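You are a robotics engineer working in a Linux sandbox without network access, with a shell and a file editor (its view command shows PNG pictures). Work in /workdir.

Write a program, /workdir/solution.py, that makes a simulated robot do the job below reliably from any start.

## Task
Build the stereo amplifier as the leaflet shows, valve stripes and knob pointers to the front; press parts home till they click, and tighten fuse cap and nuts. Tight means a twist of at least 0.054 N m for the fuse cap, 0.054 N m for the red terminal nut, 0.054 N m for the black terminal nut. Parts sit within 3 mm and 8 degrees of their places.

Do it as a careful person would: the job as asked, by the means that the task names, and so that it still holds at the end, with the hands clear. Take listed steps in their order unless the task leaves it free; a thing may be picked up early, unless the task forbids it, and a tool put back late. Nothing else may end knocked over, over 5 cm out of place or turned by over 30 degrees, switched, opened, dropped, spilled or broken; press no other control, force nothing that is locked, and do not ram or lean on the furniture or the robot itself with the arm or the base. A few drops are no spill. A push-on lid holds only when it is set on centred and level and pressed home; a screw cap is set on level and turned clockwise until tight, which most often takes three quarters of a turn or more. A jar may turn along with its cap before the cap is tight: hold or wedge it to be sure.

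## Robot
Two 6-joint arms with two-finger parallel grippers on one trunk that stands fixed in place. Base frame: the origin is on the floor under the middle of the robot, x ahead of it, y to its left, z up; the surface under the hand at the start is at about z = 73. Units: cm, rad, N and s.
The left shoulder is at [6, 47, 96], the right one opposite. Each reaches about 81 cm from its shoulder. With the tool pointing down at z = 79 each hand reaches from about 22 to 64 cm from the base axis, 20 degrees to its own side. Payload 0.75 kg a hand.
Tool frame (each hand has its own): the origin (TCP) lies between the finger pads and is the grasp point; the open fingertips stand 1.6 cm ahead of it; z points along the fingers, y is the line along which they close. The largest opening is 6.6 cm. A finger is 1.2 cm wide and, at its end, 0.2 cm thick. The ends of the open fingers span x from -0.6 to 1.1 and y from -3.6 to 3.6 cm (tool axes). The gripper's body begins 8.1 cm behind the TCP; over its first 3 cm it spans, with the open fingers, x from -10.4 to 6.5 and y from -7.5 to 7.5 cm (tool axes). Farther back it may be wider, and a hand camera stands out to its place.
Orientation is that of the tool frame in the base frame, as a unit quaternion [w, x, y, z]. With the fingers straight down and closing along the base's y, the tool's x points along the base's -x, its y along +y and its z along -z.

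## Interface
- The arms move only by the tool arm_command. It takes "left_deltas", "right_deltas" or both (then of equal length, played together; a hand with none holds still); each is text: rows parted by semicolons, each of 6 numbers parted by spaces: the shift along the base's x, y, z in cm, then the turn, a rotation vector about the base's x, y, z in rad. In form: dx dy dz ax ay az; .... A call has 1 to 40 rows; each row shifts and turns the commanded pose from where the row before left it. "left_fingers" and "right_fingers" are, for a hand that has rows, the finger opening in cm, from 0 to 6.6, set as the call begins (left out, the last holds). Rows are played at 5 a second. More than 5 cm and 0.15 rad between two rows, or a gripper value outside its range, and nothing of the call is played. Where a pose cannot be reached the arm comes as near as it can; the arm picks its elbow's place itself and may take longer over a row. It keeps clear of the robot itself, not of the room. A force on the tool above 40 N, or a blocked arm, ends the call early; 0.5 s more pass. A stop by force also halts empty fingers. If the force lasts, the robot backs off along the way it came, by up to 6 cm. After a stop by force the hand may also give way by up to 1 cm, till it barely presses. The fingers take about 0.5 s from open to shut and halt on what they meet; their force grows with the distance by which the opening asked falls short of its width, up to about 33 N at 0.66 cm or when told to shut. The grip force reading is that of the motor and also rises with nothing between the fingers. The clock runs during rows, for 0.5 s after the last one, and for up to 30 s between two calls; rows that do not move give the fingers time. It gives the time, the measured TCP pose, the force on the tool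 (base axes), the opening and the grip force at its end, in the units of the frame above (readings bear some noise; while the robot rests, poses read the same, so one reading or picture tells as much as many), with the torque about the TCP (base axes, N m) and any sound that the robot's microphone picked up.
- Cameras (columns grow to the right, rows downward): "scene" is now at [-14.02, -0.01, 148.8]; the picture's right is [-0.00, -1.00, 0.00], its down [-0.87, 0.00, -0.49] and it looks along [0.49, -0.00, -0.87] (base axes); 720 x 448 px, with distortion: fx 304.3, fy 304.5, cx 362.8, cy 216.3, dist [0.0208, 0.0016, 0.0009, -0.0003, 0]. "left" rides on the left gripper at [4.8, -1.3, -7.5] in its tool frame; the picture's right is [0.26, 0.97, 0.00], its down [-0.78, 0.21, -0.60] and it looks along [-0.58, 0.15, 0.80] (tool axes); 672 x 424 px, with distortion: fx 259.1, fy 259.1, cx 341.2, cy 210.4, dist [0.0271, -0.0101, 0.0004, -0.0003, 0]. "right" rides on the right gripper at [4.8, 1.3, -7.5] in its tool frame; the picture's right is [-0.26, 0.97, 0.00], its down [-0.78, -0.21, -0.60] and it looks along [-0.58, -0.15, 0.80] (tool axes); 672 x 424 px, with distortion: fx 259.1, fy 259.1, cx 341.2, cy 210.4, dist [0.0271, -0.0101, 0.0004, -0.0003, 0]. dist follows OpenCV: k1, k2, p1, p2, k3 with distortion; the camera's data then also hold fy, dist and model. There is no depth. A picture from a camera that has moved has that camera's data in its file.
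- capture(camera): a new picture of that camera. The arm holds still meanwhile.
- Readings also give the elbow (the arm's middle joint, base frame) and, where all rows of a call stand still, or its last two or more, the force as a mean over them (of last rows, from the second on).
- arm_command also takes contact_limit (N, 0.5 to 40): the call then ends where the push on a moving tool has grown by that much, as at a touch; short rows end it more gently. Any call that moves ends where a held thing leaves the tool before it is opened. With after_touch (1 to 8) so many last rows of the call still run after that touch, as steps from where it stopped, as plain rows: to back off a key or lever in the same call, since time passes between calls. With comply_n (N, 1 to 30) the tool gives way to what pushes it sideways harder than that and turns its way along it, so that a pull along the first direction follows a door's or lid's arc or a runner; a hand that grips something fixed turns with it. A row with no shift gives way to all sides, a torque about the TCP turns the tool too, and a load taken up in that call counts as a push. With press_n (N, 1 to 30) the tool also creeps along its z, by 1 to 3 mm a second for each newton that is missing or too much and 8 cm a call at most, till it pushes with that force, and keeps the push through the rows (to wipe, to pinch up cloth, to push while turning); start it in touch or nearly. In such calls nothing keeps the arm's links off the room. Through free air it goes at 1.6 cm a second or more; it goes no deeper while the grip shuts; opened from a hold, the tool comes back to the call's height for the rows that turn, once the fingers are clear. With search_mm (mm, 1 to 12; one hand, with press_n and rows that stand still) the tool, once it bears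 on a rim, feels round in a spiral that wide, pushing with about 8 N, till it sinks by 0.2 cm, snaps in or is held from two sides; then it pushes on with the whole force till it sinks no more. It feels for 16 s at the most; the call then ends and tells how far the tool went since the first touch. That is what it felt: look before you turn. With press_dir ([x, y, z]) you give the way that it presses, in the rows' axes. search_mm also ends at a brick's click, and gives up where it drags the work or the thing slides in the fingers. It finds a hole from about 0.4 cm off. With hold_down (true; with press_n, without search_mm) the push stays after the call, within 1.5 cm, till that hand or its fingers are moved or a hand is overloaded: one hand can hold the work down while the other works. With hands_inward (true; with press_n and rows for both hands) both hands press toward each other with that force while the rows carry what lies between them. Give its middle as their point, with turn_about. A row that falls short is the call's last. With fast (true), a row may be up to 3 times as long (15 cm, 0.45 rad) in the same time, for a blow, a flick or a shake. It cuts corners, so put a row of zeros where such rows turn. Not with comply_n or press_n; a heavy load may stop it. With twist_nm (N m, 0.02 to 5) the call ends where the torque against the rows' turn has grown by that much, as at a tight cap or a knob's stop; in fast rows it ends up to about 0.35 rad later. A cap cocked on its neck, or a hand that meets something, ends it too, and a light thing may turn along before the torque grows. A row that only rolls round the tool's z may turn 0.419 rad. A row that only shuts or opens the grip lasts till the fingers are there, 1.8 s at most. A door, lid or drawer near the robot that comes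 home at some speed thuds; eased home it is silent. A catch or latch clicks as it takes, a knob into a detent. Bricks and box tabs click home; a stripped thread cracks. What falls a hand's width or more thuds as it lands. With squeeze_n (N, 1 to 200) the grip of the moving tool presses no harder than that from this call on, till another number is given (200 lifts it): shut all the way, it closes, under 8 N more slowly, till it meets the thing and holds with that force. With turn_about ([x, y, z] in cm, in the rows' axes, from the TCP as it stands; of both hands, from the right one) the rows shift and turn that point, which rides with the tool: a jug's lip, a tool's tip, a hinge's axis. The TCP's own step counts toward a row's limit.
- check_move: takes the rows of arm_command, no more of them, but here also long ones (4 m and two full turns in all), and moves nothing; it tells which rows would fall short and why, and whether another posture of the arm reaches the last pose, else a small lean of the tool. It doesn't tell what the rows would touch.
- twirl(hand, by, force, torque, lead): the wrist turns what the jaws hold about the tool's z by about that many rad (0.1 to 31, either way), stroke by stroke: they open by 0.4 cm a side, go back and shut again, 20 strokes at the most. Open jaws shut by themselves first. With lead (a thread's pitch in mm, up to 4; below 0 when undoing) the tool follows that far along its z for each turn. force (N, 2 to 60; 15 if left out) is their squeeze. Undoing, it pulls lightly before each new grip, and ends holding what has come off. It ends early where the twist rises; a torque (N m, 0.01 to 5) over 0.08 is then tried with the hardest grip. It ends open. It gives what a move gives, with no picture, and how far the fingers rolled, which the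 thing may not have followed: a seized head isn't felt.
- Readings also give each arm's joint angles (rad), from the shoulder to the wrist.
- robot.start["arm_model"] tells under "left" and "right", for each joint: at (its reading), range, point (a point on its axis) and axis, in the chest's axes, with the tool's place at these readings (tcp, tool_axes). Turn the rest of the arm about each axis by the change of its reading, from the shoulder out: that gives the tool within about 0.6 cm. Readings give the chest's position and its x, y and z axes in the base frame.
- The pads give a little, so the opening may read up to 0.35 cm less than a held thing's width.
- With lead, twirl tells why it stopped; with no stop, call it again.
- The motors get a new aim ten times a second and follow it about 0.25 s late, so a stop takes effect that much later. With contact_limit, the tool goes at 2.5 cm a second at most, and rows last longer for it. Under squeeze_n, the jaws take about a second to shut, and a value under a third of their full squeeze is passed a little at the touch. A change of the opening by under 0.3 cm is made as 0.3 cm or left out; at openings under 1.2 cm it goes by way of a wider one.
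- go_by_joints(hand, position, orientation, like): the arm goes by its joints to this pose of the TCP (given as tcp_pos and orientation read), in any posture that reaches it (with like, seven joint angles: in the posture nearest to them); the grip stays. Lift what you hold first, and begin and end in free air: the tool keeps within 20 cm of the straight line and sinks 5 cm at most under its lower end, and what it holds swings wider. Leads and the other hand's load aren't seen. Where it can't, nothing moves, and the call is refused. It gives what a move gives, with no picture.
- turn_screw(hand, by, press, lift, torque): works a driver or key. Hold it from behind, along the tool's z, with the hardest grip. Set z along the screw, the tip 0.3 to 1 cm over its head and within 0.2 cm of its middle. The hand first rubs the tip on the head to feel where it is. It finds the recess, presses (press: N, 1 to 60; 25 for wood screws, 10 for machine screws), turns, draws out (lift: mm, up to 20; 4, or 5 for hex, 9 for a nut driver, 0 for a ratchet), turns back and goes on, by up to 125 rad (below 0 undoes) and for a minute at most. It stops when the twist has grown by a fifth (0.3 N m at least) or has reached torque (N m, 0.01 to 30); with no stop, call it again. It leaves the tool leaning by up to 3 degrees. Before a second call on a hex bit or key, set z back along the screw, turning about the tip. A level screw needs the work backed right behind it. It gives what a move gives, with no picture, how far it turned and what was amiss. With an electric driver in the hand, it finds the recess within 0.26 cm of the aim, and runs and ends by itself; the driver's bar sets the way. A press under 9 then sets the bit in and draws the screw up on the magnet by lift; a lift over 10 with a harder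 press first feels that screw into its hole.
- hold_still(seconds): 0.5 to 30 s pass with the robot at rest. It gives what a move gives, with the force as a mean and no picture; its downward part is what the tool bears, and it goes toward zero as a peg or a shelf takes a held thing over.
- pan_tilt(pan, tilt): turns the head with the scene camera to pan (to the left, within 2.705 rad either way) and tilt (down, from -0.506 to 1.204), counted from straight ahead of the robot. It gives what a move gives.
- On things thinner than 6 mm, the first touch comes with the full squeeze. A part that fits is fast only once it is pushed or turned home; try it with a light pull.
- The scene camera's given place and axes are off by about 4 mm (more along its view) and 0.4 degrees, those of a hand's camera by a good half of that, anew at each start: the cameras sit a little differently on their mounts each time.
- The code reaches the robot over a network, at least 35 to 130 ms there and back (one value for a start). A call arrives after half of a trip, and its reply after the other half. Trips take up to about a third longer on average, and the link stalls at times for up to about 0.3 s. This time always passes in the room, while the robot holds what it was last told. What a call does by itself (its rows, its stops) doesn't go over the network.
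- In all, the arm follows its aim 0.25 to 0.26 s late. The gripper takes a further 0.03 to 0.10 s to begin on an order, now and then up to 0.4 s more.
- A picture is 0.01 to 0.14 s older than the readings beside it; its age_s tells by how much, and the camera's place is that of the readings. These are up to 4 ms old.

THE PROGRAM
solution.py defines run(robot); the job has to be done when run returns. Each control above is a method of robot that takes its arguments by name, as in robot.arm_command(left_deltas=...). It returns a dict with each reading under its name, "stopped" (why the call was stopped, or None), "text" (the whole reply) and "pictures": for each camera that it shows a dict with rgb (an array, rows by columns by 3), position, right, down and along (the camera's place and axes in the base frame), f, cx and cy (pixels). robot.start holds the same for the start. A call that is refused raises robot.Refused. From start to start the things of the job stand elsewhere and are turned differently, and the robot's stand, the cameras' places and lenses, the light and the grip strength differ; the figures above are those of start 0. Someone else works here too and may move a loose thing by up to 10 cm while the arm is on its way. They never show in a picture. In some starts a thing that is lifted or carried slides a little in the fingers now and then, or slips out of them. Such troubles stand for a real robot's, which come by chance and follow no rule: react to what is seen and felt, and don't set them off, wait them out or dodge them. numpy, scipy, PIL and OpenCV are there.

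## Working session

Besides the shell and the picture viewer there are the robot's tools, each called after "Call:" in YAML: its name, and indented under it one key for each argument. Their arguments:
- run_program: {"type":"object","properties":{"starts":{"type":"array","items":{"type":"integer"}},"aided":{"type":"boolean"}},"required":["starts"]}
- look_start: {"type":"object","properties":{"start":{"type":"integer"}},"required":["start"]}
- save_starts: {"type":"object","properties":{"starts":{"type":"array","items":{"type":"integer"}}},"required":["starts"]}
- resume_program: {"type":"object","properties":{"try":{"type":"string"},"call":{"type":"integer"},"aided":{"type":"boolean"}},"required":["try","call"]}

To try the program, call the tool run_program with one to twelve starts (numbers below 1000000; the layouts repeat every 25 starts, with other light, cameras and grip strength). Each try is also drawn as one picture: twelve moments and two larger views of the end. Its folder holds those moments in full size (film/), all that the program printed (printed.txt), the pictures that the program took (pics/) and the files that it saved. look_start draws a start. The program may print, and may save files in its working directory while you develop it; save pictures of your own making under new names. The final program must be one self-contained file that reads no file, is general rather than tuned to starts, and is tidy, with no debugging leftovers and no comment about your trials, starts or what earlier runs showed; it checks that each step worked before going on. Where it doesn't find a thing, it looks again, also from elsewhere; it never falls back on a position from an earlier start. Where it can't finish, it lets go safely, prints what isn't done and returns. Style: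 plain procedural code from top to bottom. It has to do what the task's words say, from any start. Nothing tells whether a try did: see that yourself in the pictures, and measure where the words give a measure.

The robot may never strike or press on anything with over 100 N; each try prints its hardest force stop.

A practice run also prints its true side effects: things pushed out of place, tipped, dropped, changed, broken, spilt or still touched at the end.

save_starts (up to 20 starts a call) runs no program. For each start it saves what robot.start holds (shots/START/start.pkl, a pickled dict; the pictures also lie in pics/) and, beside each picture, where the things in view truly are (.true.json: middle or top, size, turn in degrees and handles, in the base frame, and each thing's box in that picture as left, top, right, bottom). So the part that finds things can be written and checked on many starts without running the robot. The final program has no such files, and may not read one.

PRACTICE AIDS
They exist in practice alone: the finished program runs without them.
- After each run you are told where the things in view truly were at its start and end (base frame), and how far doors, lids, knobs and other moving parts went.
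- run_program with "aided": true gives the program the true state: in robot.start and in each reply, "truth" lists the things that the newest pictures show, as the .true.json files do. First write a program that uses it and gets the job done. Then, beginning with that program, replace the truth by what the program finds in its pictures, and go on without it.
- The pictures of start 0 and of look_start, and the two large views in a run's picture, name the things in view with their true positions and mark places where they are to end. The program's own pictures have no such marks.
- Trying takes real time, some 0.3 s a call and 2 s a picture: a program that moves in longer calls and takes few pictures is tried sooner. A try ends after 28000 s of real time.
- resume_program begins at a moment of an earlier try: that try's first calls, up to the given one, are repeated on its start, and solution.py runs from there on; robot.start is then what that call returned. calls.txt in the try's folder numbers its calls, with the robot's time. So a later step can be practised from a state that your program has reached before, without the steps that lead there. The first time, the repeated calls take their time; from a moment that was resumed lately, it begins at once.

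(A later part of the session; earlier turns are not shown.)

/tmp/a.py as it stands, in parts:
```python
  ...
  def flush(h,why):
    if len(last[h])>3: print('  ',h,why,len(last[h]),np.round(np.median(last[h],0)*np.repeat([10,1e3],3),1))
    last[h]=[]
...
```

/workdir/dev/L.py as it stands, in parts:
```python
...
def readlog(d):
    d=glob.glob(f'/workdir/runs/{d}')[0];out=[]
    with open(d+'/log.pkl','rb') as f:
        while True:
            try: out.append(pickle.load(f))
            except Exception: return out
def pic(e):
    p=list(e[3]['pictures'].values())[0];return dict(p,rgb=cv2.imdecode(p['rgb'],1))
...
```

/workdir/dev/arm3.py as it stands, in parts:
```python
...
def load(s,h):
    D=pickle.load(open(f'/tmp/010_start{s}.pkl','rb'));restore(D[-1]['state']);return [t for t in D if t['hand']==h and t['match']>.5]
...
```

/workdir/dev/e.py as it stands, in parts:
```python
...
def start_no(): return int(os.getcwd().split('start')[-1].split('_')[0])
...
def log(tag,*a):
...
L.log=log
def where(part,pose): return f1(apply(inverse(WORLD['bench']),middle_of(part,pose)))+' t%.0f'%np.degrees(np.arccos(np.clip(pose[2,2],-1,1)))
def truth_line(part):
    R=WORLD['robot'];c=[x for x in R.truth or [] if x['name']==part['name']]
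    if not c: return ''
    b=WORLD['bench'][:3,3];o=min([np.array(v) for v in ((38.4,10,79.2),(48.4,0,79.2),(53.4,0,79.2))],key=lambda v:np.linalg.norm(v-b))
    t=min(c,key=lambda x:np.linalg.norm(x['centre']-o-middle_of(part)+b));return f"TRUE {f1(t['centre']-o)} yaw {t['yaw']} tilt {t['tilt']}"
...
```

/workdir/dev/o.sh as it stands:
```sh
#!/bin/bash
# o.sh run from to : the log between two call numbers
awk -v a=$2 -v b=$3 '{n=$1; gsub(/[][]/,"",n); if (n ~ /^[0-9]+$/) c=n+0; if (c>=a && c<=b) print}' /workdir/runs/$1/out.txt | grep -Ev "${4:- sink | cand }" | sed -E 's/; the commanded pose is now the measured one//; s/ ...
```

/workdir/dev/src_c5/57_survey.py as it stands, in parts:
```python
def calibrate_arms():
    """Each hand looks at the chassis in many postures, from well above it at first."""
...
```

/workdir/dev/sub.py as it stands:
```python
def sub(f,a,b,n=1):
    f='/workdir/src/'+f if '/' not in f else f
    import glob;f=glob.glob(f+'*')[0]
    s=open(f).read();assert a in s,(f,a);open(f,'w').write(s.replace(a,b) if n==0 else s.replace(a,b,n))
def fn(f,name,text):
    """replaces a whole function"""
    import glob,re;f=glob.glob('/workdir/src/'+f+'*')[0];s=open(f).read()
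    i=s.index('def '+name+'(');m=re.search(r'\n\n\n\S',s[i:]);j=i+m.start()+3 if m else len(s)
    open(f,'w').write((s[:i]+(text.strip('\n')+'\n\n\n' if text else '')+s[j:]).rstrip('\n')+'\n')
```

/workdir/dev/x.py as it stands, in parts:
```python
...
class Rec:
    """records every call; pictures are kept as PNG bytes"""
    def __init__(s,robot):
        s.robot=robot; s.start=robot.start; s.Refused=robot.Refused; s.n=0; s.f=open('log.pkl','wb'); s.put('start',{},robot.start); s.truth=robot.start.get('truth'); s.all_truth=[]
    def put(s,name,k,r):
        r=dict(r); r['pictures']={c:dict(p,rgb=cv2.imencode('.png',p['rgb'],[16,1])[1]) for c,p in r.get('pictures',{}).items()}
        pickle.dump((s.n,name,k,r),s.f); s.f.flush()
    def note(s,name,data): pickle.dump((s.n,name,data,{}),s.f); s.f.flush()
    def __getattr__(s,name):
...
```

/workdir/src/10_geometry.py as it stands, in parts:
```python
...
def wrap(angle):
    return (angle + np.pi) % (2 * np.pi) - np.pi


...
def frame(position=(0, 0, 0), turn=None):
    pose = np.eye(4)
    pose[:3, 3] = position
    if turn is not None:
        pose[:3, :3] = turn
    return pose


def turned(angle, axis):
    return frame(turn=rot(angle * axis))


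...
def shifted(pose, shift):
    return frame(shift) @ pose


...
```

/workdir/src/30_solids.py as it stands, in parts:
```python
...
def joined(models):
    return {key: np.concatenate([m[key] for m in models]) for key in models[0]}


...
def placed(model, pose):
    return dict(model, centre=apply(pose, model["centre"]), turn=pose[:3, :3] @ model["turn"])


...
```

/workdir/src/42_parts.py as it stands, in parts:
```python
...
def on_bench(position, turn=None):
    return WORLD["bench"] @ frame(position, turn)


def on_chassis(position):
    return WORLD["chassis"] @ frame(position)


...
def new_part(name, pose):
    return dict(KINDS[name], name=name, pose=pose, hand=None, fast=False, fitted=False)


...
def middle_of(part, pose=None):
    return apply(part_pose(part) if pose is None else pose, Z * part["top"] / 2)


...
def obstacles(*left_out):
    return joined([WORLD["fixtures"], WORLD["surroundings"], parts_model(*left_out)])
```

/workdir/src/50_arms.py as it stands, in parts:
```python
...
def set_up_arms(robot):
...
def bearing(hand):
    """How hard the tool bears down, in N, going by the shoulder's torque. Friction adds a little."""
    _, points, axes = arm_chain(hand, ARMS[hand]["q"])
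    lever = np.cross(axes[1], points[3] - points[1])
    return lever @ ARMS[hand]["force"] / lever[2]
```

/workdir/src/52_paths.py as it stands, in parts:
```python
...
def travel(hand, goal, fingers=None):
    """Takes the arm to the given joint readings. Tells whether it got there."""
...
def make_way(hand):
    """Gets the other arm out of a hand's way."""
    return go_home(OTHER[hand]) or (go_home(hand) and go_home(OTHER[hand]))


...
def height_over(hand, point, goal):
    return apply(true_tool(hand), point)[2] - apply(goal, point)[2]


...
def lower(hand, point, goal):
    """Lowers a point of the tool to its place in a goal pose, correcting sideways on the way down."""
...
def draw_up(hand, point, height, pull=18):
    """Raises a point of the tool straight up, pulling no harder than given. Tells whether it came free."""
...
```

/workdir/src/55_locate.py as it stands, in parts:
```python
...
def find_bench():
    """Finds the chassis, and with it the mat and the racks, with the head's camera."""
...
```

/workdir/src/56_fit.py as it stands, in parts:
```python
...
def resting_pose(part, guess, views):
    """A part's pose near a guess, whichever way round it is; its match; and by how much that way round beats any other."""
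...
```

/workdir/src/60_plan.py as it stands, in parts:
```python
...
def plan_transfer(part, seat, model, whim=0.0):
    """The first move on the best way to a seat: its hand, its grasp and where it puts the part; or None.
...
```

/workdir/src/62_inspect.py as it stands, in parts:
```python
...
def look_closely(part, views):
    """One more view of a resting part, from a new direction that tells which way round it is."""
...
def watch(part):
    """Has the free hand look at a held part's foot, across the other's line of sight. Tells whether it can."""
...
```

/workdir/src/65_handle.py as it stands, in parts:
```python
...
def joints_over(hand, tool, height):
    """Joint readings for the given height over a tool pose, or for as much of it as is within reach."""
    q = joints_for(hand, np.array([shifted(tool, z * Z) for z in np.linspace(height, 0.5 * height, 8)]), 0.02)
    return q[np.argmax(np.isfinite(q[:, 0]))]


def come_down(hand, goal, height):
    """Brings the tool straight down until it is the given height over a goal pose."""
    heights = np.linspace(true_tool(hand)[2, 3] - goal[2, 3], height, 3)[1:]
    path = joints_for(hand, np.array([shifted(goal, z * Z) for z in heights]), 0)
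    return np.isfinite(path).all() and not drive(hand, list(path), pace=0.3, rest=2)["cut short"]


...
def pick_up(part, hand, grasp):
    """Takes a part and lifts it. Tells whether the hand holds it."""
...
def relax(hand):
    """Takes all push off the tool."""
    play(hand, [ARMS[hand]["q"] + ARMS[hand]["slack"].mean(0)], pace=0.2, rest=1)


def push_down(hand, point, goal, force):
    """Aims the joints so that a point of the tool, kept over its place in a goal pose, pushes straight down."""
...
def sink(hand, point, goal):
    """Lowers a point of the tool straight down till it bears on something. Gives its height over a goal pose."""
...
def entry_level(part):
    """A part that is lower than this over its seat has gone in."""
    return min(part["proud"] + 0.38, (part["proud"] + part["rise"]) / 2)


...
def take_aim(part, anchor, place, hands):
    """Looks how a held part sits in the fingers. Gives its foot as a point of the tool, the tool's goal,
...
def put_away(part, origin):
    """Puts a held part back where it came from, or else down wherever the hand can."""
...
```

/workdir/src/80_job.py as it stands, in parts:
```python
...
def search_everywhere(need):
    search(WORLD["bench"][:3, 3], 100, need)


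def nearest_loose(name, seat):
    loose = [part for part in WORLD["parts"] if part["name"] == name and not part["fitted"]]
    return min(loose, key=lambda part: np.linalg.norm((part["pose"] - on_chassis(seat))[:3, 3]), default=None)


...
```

```bash
cd /workdir; dev/o.sh 021_start9 1229 1400 " cand | sink "; echo; dev/o.sh 021_start0 1130 1330 " cand "
```

```text
  1229 inspect [1225, 1227, 1229] [0.58 0.65 0.62] d [0.3 -0.4 -0.0] [-0 -0 -2] [0.59 22.49] [-2.6 5.3 3.4] t1 TRUE [-2.6 5.3 3.1] yaw -92.0 tilt 1
  1229 SEATED True [0.4 0.6 1.2] TRUE [-2.6 5.3 3.1] yaw -92.0 tilt 1
== small driver valve -5.3 1229 t 2410.0 cpu 174
  1234 inspect [1232, 1234] [0.64 0.76] d [0.4 -0.4 0.0] [-0 -1 -60] [0.66 14.28] [7.3 -29.5 -1.6] t0 TRUE [7.3 -29.5 -1.9] yaw -120.0 tilt 0
  1236 inspect [1232, 1234, 1236] [0.64 0.76 0.76] d [-0.3 -0.2 0.0] [-0 0 29] [0.66 18.22] [7.3 -29.5 -1.6] t0 TRUE [7.3 -29.5 -1.9] yaw -120.0 tilt 0
  1236 plan right pitch -15 h 1.0 w 2.08 last 1.1
  1238 before [1238] [0.73] d [-0.3 0.3 -0.1] [0 -0 -0] [0.55]
    1248 hover [0.0 -0.3 -0.5] [-0.2 0.5 -0.2] 3 F [-5 -2 3]
  1249 grip [-0.03 0.02 -0.05] 1.94
  1254 held [1254] [0.75] d [0.6 0.4 -0.2] [1 -1 -0] [0.68]
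  1258 held [1257, 1258] [0.54 0.62] d [-0.1 -0.1 0.0] [-0 0 -0] [0.64]
  1261 held [1260, 1261] [0.51 0.62] d [0.0 -0.0 -0.1] [-0 0 -0] [0.67]
    1265 hover [-0.2 0.1 6.9] [-0.2 -0.0 -0.1] 5 F [-4 -5 5]
    1268 push [0.4 0.7 5.6] [0.1 -0.1 -0.0] 10 F [0 -0 10]
   [1269] ['the right : [0.05, -0.07, -0.24]']
    1269 feel [0.0 -0.4 3.2] [0.0 1.3 1.0] 5 F [8 18 7]
    1271 push [0.2 -0.4 3.2] [0.2 0.4 -0.0] 7 F [6 15 8]
    1272 push [-0.5 -1.9 2.6] [0.1 0.3 -0.1] 12 F [6 15 14]
    1273 push [-1.6 -3.4 1.2] [0.8 -0.5 -0.3] 14 F [5 17 16]
    1274 push [-1.6 -3.5 1.2] [1.6 -1.4 -0.2] 21 F [8 18 23]
    1275 push [-1.4 -3.4 1.0] [1.9 -1.8 -0.2] 28 F [2 14 29]
    1276 push [-2.5 -5.7 -7.6] [2.4 -2.6 -0.4] 24 F [9 18 26]
    1277 push [-3.8 -10.6 -11.9] [1.6 -2.6 0.2] 33 F [-1 6 34]
   [1278] ['stopped in row 5 (right hand): the held thing left the tool']
  1280 held [1279, 1280] [0.47 0.61] d [0.0 0.0 0.0] [0 0 0] [0.25]
  1280 misfit [1.47 -0.96 0.04] False False
  1286 put failed
  1297 inspect [1295, 1297] [0.57 0.64] d [0.4 1.2 0.8] [-0 8 -65] [0.27 5.99] [-2.8 -6.6 8.0] t7 TRUE [2.4 -2.7 1.0] yaw -11.0 tilt 90
  1315 SEARCH 7 views reach 14 missing []
  1319 inspect [1317, 1319] [0.51 0.64] d [-7.8 -40.7 0.1] [25 -7 177] [0.57 6.13] [2.5 -2.3 1.0] t90 TRUE [2.4 -2.7 1.0] yaw -11.0 tilt 90
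  1321 inspect [1317, 1319, 1321] [0.51 0.64 0.74] d [0.2 0.0 0.0] [-0 -1 0] [0.57 30.63] [2.5 -2.3 1.0] t90 TRUE [2.4 -2.7 1.0] yaw -11.0 tilt 90
  1321 plan right pitch 127 h 1.6 w 2.08 rest [-15.8 -26.7 -4.2] 14.2
   [1323] ['stopped in row 10 (right hand): the force on the tool passed its limit at 52 N ']
   [1326] ['stopped in row 7 (right hand): the force on the tool passed its limit at 48 N ']
  1331 inspect [1329, 1331] [0.69 0.59] d [0.2 0.0 0.1] [-1 -1 0] [0.58 32.16] [2.5 -2.3 1.0] t91 TRUE [2.4 -2.7 1.0] yaw -10.0 tilt 90
  1331 plan right pitch 127 h 1.6 w 2.08 rest [-15.8 -26.7 -4.2] 14.7
   [1333] ['stopped in row 3 (right hand): the force on the tool passed its limit at 48 N ']
   [1337] ['stopped in row 2 (right hand): the force on the tool passed its limit at 57 N ']
  1343 inspect [1340, 1343] [0.68 0.60] d [0.0 0.1 -0.2] [0 -0 0] [0.60 27.64] [2.5 -2.3 1.0] t90 TRUE [2.4 -2.7 1.0] yaw -10.0 tilt 90
  1343 plan right pitch 127 h 1.6 w 2.08 rest [-15.8 -26.7 -4.2] 15.0
   [1344] ['stopped in row 40 (right hand): the force on the tool passed its limit at 48 N ']
  1347 before [1347] [0.65] d [0.2 -0.0 0.0] [-0 0 0] [0.60]
    1349 hover [-0.1 -0.3 19.9] [-0.7 0.8 -0.1] 17 F [-27 -26 15]
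   [1350] ['stopped in row 2 (right hand): the force on the tool passed its limit at 40 N ']
   [1352] ['stopped in row 2 (right hand): the force on the tool passed its limit at 62 N ']
  1358 inspect [1355, 1358] [0.67 0.56] d [-0.2 0.1 -0.2] [-0 0 -0] [0.60 31.41] [2.5 -2.3 1.0] t90 TRUE [2.4 -2.7 1.0] yaw -10.0 tilt 90
  1358 plan right pitch -135 h 1.7 w 2.08 rest [-13.4 -30.9 -4.2] 14.8
   [1359] ['stopped in row 20 (right hand): the force on the tool passed its limit at 49 N ']
  1362 before [1362] [0.40] d [0.3 1.8 0.4] [0 0 0] [0.61]
    1370 hover [-0.9 0.7 0.8] [-1.0 0.5 0.7] 5 F [-12 -6 6]
  1371 grip [0.11 -0.08 0.03] 1.94
  1379 held [1379] [0.47] d [-0.0 -0.2 -0.3] [1 -0 -0] [0.55]
  1381 held [1381] [0.44] d [-0.0 -0.3 0.1] [-1 -0 -1] [0.54]
  1399 inspect [1397, 1399] [0.53 0.57] d [-0.9 -1.1 -0.7] [4 -5 0] [0.55 32.21] [-14.8 -29.0 -4.2] t90 TRUE [-14.6 -29.3 -4.1] yaw 30.0 tilt 90
  1399 plan right pitch 35 h 2.1 w 2.08 last 5.2

  1131 before [1131] [0.67] d [0.0 0.3 0.1] [0 -0 -0] [0.68]
    1142 hover [-0.2 -1.1 0.3] [-1.1 0.5 -0.5] 4 F [-4 -4 5]
  1143 grip [0.01 -0.10 0.05] 1.91
  1152 held [1152] [0.70] d [1.7 0.9 0.4] [3 -6 -0] [0.78]
  1156 held [1155, 1156] [0.62 0.54] d [-0.1 0.1 -0.6] [-0 0 -0] [0.63]
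  1159 held [1158, 1159] [0.60 0.56] d [-0.1 -0.1 0.1] [-0 0 -0] [0.67]
    1167 hover [0.5 0.7 6.7] [-0.1 0.0 0.0] 7 F [2 8 8]
    1168 sink [0.4 0.8 6.7] [-0.0 0.0 -0.1] 7 F [1 2 8]
    1169 push [0.2 0.0 6.0] [-0.2 -0.3 -0.2] 12 F [2 4 12]
   [1170] ['the right : [0.19, 0.3, -0.21]']
    1170 feel [1.5 2.1 3.8] [-1.8 0.1 -1.1] 4 F [13 22 5]
    1171 sink [1.5 2.2 3.7] [-1.7 0.1 -1.2] 5 F [11 20 6]
    1172 sink [1.5 2.2 3.7] [-1.7 0.1 -1.2] 6 F [10 17 7]
    1173 push [0.5 0.9 4.2] [0.2 -0.3 -0.7] 4 F [14 25 5]
    1174 push [-1.9 -2.2 3.6] [0.0 0.2 -0.6] 11 F [10 18 12]
    1175 push [-3.1 -3.5 2.0] [0.9 -0.1 -0.6] 18 F [7 18 19]
    1176 push [-2.7 -3.3 2.0] [2.5 -0.8 -0.7] 22 F [12 25 23]
    1177 push [-2.7 -3.3 2.0] [2.4 -0.9 -0.6] 22 F [6 3 22]
   [1178] ['stopped in row 2 (right hand): the force on the tool passed its limit at 40 N ']
  1181 held [1180, 1181] [0.54 0.56] d [1.0 0.7 6.8] [0 -2 -1] [0.48]
  1181 misfit [0.58 0.08 0.09] False False
  1191 held [1190, 1191] [0.54 0.54] d [3.0 2.6 2.5] [4 -4 0] [0.59]
    1201 hover [0.4 0.8 7.2] [3.0 -3.9 -0.5] 3 F [4 12 4]
    1202 sink [0.6 0.9 7.1] [3.1 -4.0 -0.5] 5 F [3 10 5]
    1203 sink [0.4 0.9 7.2] [3.3 -4.2 -0.4] 5 F [4 12 5]
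    1204 sink [0.5 0.9 7.2] [3.3 -4.2 -0.4] 5 F [0 2 5]
    1205 sink [0.5 1.3 7.2] [3.5 -4.2 -0.5] 6 F [1 5 6]
    1206 push [-0.8 -1.2 5.8] [-0.0 0.2 0.3] 9 F [-1 -6 9]
   [1207] ['the right : [0.17, 0.2, -0.13]']
    1207 feel [0.9 0.1 3.9] [-1.7 1.5 -0.5] 4 F [2 9 5]
    1208 sink [0.9 -0.0 4.0] [-1.7 1.5 -0.5] 5 F [-0 9 6]
    1209 sink [0.8 -0.0 4.1] [-1.8 1.5 -0.5] 6 F [-7 -10 5]
    1210 push [0.7 -0.2 4.2] [0.2 0.3 -0.2] 5 F [8 22 6]
    1211 push [-1.0 -2.5 3.4] [0.1 0.2 -0.1] 9 F [9 27 11]
    1212 push [-1.8 -3.2 3.0] [1.4 -0.2 -0.0] 13 F [9 29 14]
    1213 push [-1.6 -2.9 2.7] [2.4 -0.8 -0.2] 21 F [6 23 22]
   [1214] ['stopped in row 2 (right hand): the force on the tool passed its limit at 40 N ']
  1217 held [1216, 1217] [0.48 0.56] d [0.7 0.5 2.1] [6 -5 -0] [0.60]
  1217 misfit [0.29 0.37 0.22] False False
  1222 put failed
  1223 held [1223] [0.50] d [0.2 0.1 0.8] [1 -0 -0] [0.80]
  1227 held [1226, 1227] [0.82 0.56] d [0.1 0.0 -0.1] [0 -0 0] [0.73]
  1230 held [1229, 1230] [0.79 0.51] d [0.1 0.0 -0.0] [0 -0 0] [0.74]
    1241 hover [-0.9 -1.0 6.7] [-1.3 1.4 0.4] -2 F [-2 -2 -2]
    1242 sink [-0.9 -0.9 6.7] [-1.3 1.4 0.3] -1 F [-2 -1 -1]
    1243 sink [-0.5 -1.3 7.0] [-1.2 1.3 0.3] 1 F [-0 1 1]
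    1244 sink [-0.2 -1.1 7.1] [-1.0 1.2 0.1] 3 F [-2 1 3]
    1245 sink [-0.2 -0.8 7.2] [-1.1 1.2 -0.2] 4 F [-4 0 4]
    1246 sink [0.1 -0.4 7.2] [-1.0 1.0 -0.1] 8 F [-4 -2 8]
    1247 push [-0.5 -0.6 6.5] [-0.1 0.3 -0.2] 13 F [-1 3 13]
   [1248] ['the right : [-0.14, -0.11, -0.42]', 'stopped in row 5 (right hand): sank']
    1248 feel [-2.4 -1.3 2.2] [0.2 0.8 0.5] 6 F [0 0 6]
    1249 sink [-1.3 -0.1 2.7] [0.6 0.5 0.4] 3 F [-0 0 3]
    1250 sink [-1.1 0.1 2.8] [0.8 0.4 0.2] 3 F [-0 2 2]
    1251 sink [-1.0 0.2 2.5] [0.9 0.2 0.3] 5 F [1 1 5]
    1252 sink [-0.8 0.3 2.4] [0.9 0.1 0.3] 9 F [-3 0 9]
  1255 held [1254, 1255] [0.83 0.50] d [0.4 0.1 0.2] [1 -3 -0] [0.71]
  1255 misfit [0.03 0.26 0.06] True False
  1268 inspect [1266, 1268] [0.80 0.69] d [1.3 0.6 -2.8] [-1 3 1] [0.67 20.31] [7.4 -29.5 -1.6] t0 TRUE [7.3 -29.5 -1.9] yaw -120.0 tilt 0
  1268 plan right pitch 45 h 1.1 w 2.08 last 3.6
  1270 before [1270] [0.68] d [-0.4 0.0 0.0] [0 -0 -0] [0.67]
    1283 hover [-0.3 0.2 -0.5] [-1.0 0.7 -0.0] 3 F [-4 -4 4]
  1284 grip [0.05 0.03 -0.02] 1.91
  1292 held [1292] [0.71] d [-0.2 0.2 0.7] [1 -1 -0] [0.72]
  1296 held [1295, 1296] [0.62 0.61] d [-0.0 0.1 -0.5] [-0 0 0] [0.66]
  1299 held [1298, 1299] [0.62 0.59] d [0.0 0.1 0.0] [0 0 0] [0.67]
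    1305 hover [0.2 0.6 6.9] [0.2 -0.2 0.2] 4 F [2 8 4]
    1306 sink [0.2 0.6 6.9] [0.2 -0.2 0.2] 4 F [-1 2 4]
    1307 sink [0.5 0.8 6.6] [0.3 -0.3 0.2] 9 F [1 5 9]
    1308 push [0.3 -0.4 5.5] [0.1 -0.0 0.2] 9 F [4 6 9]
   [1309] ['the right : [-0.1, 0.14, -0.12]']
    1309 feel [-0.6 -0.9 4.0] [-2.4 0.3 -4.8] 6 F [6 -2 6]
    1310 sink [-0.6 -0.9 4.0] [-2.3 0.4 -5.0] 9 F [6 -3 8]
   [1311] ['heard: snap']
    1311 push [-0.5 -0.3 0.3] [0.1 0.6 -1.0] 11 F [7 6 11]
  1314 held [1313, 1314] [0.46 0.58] d [0.3 0.0 0.6] [1 -1 0] [0.66]
  1314 misfit [0.03 0.09 0.03] True True
  1330 inspect [1328, 1330] [0.59 0.61] d [0.1 0.8 1.1] [-6 -5 1] [0.61 16.53] [-2.9 5.6 3.6] t7 TRUE [-2.9 5.5 3.2] yaw -90.0 tilt 7
  1330 SEATED True [0.8 2.0 7.1] TRUE [-2.9 5.5 3.2] yaw -90.0 tilt 7
== small driver valve -5.3 1330 t 2459.3 cpu 163
```

```bash
cd /workdir; ls -la runs/*/log.pkl 2>/dev/null | awk '{print $5, $9}'; ls shots | tr '\n' ' '; python3 - <<'E'
import json,glob
for s in range(20):
    L={}
    for f in glob.glob(f'shots/{s}/pics/*.true.json'):
        d=json.load(open(f))
        d=d if isinstance(d,list) else d.get('things',d)
        for t in d:
            if 'valve' in t['name'] and 'shield' not in t['name'] and 'rack' not in t['name']: L[(t['name'],round(t['centre'][1]))]=t['yaw']
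    print(s,sorted(L.items(),key=lambda a:a[0][1]))
E
```

```text
286178 runs/006_start4/log.pkl
9282171 runs/007_start12/log.pkl
10558142 runs/007_start4/log.pkl
1641192 runs/008_start0/log.pkl
17108970 runs/008_start4/log.pkl
22572525 runs/009_start12/log.pkl
19843749 runs/009_start18/log.pkl
23297348 runs/009_start5/log.pkl
24222341 runs/009_start9/log.pkl
37224823 runs/010_start0/log.pkl
37337689 runs/010_start4/log.pkl
4505464 runs/011_start12/log.pkl
10403377 runs/012_start12/log.pkl
17287725 runs/013_start5/log.pkl
1835150 runs/015_start5/log.pkl
30481100 runs/016_start2/log.pkl
37918527 runs/016_start7/log.pkl
2220132 runs/017_start5/log.pkl
3028727 runs/018_start1/log.pkl
2910360 runs/018_start2/log.pkl
3179070 runs/018_start5/log.pkl
13527292 runs/019_start13/log.pkl
18135930 runs/020_start12/log.pkl
0 1 10 11 12 13 14 15 16 17 18 19 2 3 4 5 6 7 8 9 0 [(('small driver valve', -20), -120.0), (('small driver valve', -9), -94.0), (('rectifier valve', 34), -70.0), (('output valve', 42), -55.0), (('output valve', 49), -115.0)]
1 [(('small driver valve', -30), -120.0), (('small driver valve', -23), -75.0), (('rectifier valve', 24), -70.0), (('output valve', 32), -55.0), (('output valve', 39), -115.0)]
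2 [(('small driver valve', -30), -120.0), (('small driver valve', -23), -75.0), (('rectifier valve', 24), -70.0), (('output valve', 32), -55.0), (('output valve', 39), -115.0)]
3 [(('small driver valve', -20), -120.0), (('small driver valve', -13), -75.0), (('rectifier valve', 34), -70.0), (('output valve', 42), -55.0), (('output valve', 49), -115.0)]
4 [(('small driver valve', -30), -120.0), (('small driver valve', -23), -75.0), (('rectifier valve', 24), -70.0), (('output valve', 32), -55.0), (('output valve', 39), -115.0)]
5 [(('small driver valve', -20), -120.0), (('small driver valve', -13), -75.0), (('rectifier valve', 34), -70.0), (('output valve', 42), -55.0), (('output valve', 49), -115.0)]
6 [(('small driver valve', -20), -120.0), (('small driver valve', -13), -75.0), (('rectifier valve', 34), -70.0), (('output valve', 42), -55.0), (('output valve', 49), -115.0)]
7 [(('small driver valve', -30), -120.0), (('small driver valve', -23), -75.0), (('rectifier valve', 24), -70.0), (('output valve', 32), -55.0), (('output valve', 39), -115.0)]
8 [(('small driver valve', -30), -120.0), (('small driver valve', -23), -75.0), (('rectifier valve', 24), -70.0), (('output valve', 32), -55.0), (('output valve', 39), -115.0)]
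9 [(('small driver valve', -30), -120.0), (('small driver valve', -19), -84.0), (('rectifier valve', 24), -70.0), (('output valve', 32), -55.0), (('output valve', 39), -115.0)]
10 [(('small driver valve', -20), -120.0), (('small driver valve', -13), -75.0), (('rectifier valve', 34), -70.0), (('output valve', 42), -55.0), (('output valve', 49), -115.0)]
11 [(('small driver valve', -30), -120.0), (('small driver valve', -23), -75.0), (('rectifier valve', 24), -70.0), (('output valve', 32), -55.0), (('output valve', 39), -115.0)]
12 [(('small driver valve', -30), -120.0), (('small driver valve', -23), -75.0), (('rectifier valve', 24), -70.0), (('output valve', 32), -55.0), (('output valve', 39), -115.0)]
13 [(('small driver valve', -30), -120.0), (('small driver valve', -23), -75.0), (('rectifier valve', 24), -70.0), (('output valve', 32), -55.0)]
14 [(('small driver valve', -20), -120.0), (('small driver valve', -13), -75.0), (('rectifier valve', 34), -70.0), (('output valve', 42), -55.0), (('output valve', 49), -115.0)]
15 [(('small driver valve', -20), -120.0), (('small driver valve', -13), -75.0), (('rectifier valve', 34), -70.0), (('output valve', 42), -55.0), (('output valve', 49), -115.0)]
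16 [(('small driver valve', -20), -120.0), (('small driver valve', -13), -75.0), (('rectifier valve', 34), -70.0), (('output valve', 42), -55.0), (('output valve', 49), -115.0)]
17 [(('small driver valve', -30), -120.0), (('small driver valve', -23), -75.0), (('rectifier valve', 24), -70.0), (('output valve', 32), -55.0), (('output valve', 39), -115.0)]
18 [(('small driver valve', -20), -120.0), (('small driver valve', -13), -75.0), (('rectifier valve', 34), -70.0), (('output valve', 42), -55.0), (('output valve', 49), -115.0)]
19 [(('small driver valve', -30), -120.0), (('small driver valve', -23), -75.0), (('rectifier valve', 24), -70.0), (('output valve', 32), -55.0), (('output valve', 39), -115.0)]
```

```bash
cd /workdir; cat dev/t.py; python3 - <<'E'
import sys; sys.path.insert(0,'dev')
from sub import *
sub('/workdir/dev/x.py',"s.f=open('log.pkl','wb');","s.f=open('log.pkl','wb'); s.k=0;")
sub('/workdir/dev/x.py',"        pickle.dump((s.n,name,k,r),s.f); s.f.flush()\n","        if s.f.tell()>25e6: s.k+=1;s.f=open('log%02d.pkl'%s.k,'wb')\n        pickle.dump((s.n,name,k,r),s.f); s.f.flush()\n")
sub('/workdir/dev/L.py',"""    with open(d+'/log.pkl','rb') as f:
        while True:
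            try: out.append(pickle.load(f))
            except Exception: return out
""","""    for name in sorted(glob.glob(d+'/log*.pkl')):
        with open(name,'rb') as f:
            while True:
                try: out.append(pickle.load(f))
                except Exception: break
    return out
""")
sub('/workdir/dev/e.py',"+' t%.0f'%np.degrees(np.arccos(np.clip(pose[2,2],-1,1)))","+' t%.0f'%np.degrees(np.arccos(np.clip(pose[2,2],-1,1)))+(' y%.0f'%yaw_of(pose) if part['symmetry']<=2 else '')")
sub('/workdir/dev/e.py',"def where(","def yaw_of(pose): return np.degrees(wrap(np.arctan2(pose[1,0],pose[0,0])-np.pi/2))\ndef where(")
E
cat > dev/k.py <<'E'
# valve yaw data + key tolerance
from e import *
import e
def true_yaw(part):
    R=WORLD['robot'];c=[x for x in R.all_truth if x['name']==part['name']]
    b=WORLD['bench'][:3,3];o=min([np.array(v) for v in ((38.4,10,79.2),(48.4,0,79.2),(53.4,0,79.2))],key=lambda v:np.linalg.norm(v-b))
    c=[x for x in c if np.linalg.norm((x['centre']-o-middle_of(part)+b)[:2])<2];return c[-1]['yaw']
def tolerance(part,seat):
    R=WORLD['robot'];place=on_chassis(seat)
    part['pose']=part['pose']@turned(np.radians(true_yaw(part)-yaw_of(part['pose'])),Z)
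    move=plan_transfer(part,place,obstacles(part));log('plan',move)
    if not move['last']: return
    part['width']=move['width'];hand=move['hand'];origin=part['pose']
    if not pick_up(part,hand,move['grasp']): return
    rim=part['rise'];hands=[hand];local=frame(seat)
    point,goal,_=take_aim(part,'chassis',local,hands);travel(hand,joints_over(hand,goal,rim+2));hands+=[OTHER[hand]]*watch(part)
    for dy in (0,4,-4,7,-7,10,-10,14,-14,20,-20):
        p=local@turned(np.radians(dy),Z)
        point,goal,ok=take_aim(part,'chassis',p,hands)
        if not ok: continue
        come_down(hand,goal,rim+.7);point,goal,ok=take_aim(part,'chassis',p,hands)
        lower(hand,point,shifted(goal,rim*Z));log('hover',hand,point,goal,bearing(hand));h=sink(hand,point,goal)
        if h>entry_level(part): push_down(hand,point,goal,6);h=height_over(hand,point,goal)
        R.capture(camera='scene');print('TRY',part['name'],dy,'h %.2f'%h,truth_line(part))
        relax(hand);draw_up(hand,point,rim+1.3-height_over(hand,point,goal))
    put_away(part,origin)
def run(robot):
    sys.stdout=open('out.txt','w',1);R=Rec(robot);set_up_arms(R);find_bench();calibrate_arms()
    tol=start_no() in TOL
    if tol: search_everywhere(2.5)
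    else:
        WORLD['parts']=[new_part(n,on_bench(h)) for n,h in RACK_HOLES[:5]]
        WORLD['unseen']=[placed(joined([box(-12,0,-30,MAT_LEVEL+6.3,24,116,SHINY)]),WORLD['bench'])]
    for part in [p for p in WORLD['parts'] if p['name'].endswith('valve')]:
        print('==',part['name']);views=[];guess=part['pose']
        for k in range(4): views+=look_closely(part,views)
        R.note('close',dict(name=part['name'],guess=guess,views=[v['n'] for v in views]))
        for n in range(2,len(views)+1):
            pose,match,margin=resting_pose(part,guess,views[:n]);log('inspect',part,pose,views[:n],match,margin)
        part['pose']=pose
    if tol:
        for name,seat in (STEPS[12],STEPS[17],STEPS[16]): tolerance(nearest_loose(name,seat),seat)
    for h in SIDE: make_way(h)
TOL=(0,6,9)
E
cat > solution.py <<'E'
import sys; sys.path.insert(0,'/workdir/dev')
import k
run=k.run
E
python3 -c "import solution"
```

```text
"""worlds from the truth files"""
from L import *
import json
def stand(s):
    t=truth_of(s);f=[x for x in t if x['name']=='cartridge fuse'][0]['centre'];return np.array([f[0]-7.3,f[1]+35.5,79.2])
def truth_of(s):
    t={}
    for f in glob.glob(f'/workdir/shots/{s}/pics/*.true.json'):
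        for x in json.load(open(f))['things']: t[(x['name'],tuple(x['centre']))]=x
    return list(t.values())
def true_pose(x,flip=0):
    k=KINDS[x['name']];R=rot(np.radians(x['yaw']+90)*Z)
    if x['tilt']>5: R=rot(np.radians(x['yaw']+90+180*flip)*Z)@rot(np.radians(x['tilt'] if x['name']!='output transformer' or x['tilt']<40 else 90)*Y)
    return frame(x['centre'],R)@frame(-Z*(k['top']+k['foot'])/2)
def set_bench(c):
    WORLD['bench']=frame(c);place_chassis(WORLD['bench']);WORLD['surroundings']=surroundings_model()
def world(s,flip=0):
    import types
    set_up_arms(types.SimpleNamespace(start=pickle.load(open(f'/workdir/shots/{s}/start.pkl','rb'))))
    set_bench(stand(s));WORLD['parts']=[new_part(x['name'],true_pose(x,flip)) for x in truth_of(s)]
def pitch_of(g): return np.degrees(np.arctan2(g[2,0],-g[2,2]))
if __name__=='__main__':
  for s in map(int,sys.argv[1:]):
    world(s,s%2);o=[];t=time.time()
    for name,seat in STEPS:
        c=[(plan_transfer(p,on_bench(seat)),p) for p in WORLD['parts'] if p['name']==name and not p['fitted']]
        if not c: continue
        pl,p=min(c,key=lambda a:a[0]['cost'] if a[0] else 1e9);w=name.split()[-1][:5]+(':%.0f'%pl['cost'] if pl else ':NONE')
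        for i in range(5):
            if not pl: break
            w+=' %s%.0f'%(pl['hand'][0].upper(),pitch_of(pl['grasp']));p['pose']=pl['place']
            if pl['last']: break
            pl=plan_transfer(p,on_bench(seat))
        p.update(pose=on_bench(seat),fitted=True);o.append(w)
    print(s,stand(s)[0],'%.0fs'%(time.time()-t),' | '.join(o))
```

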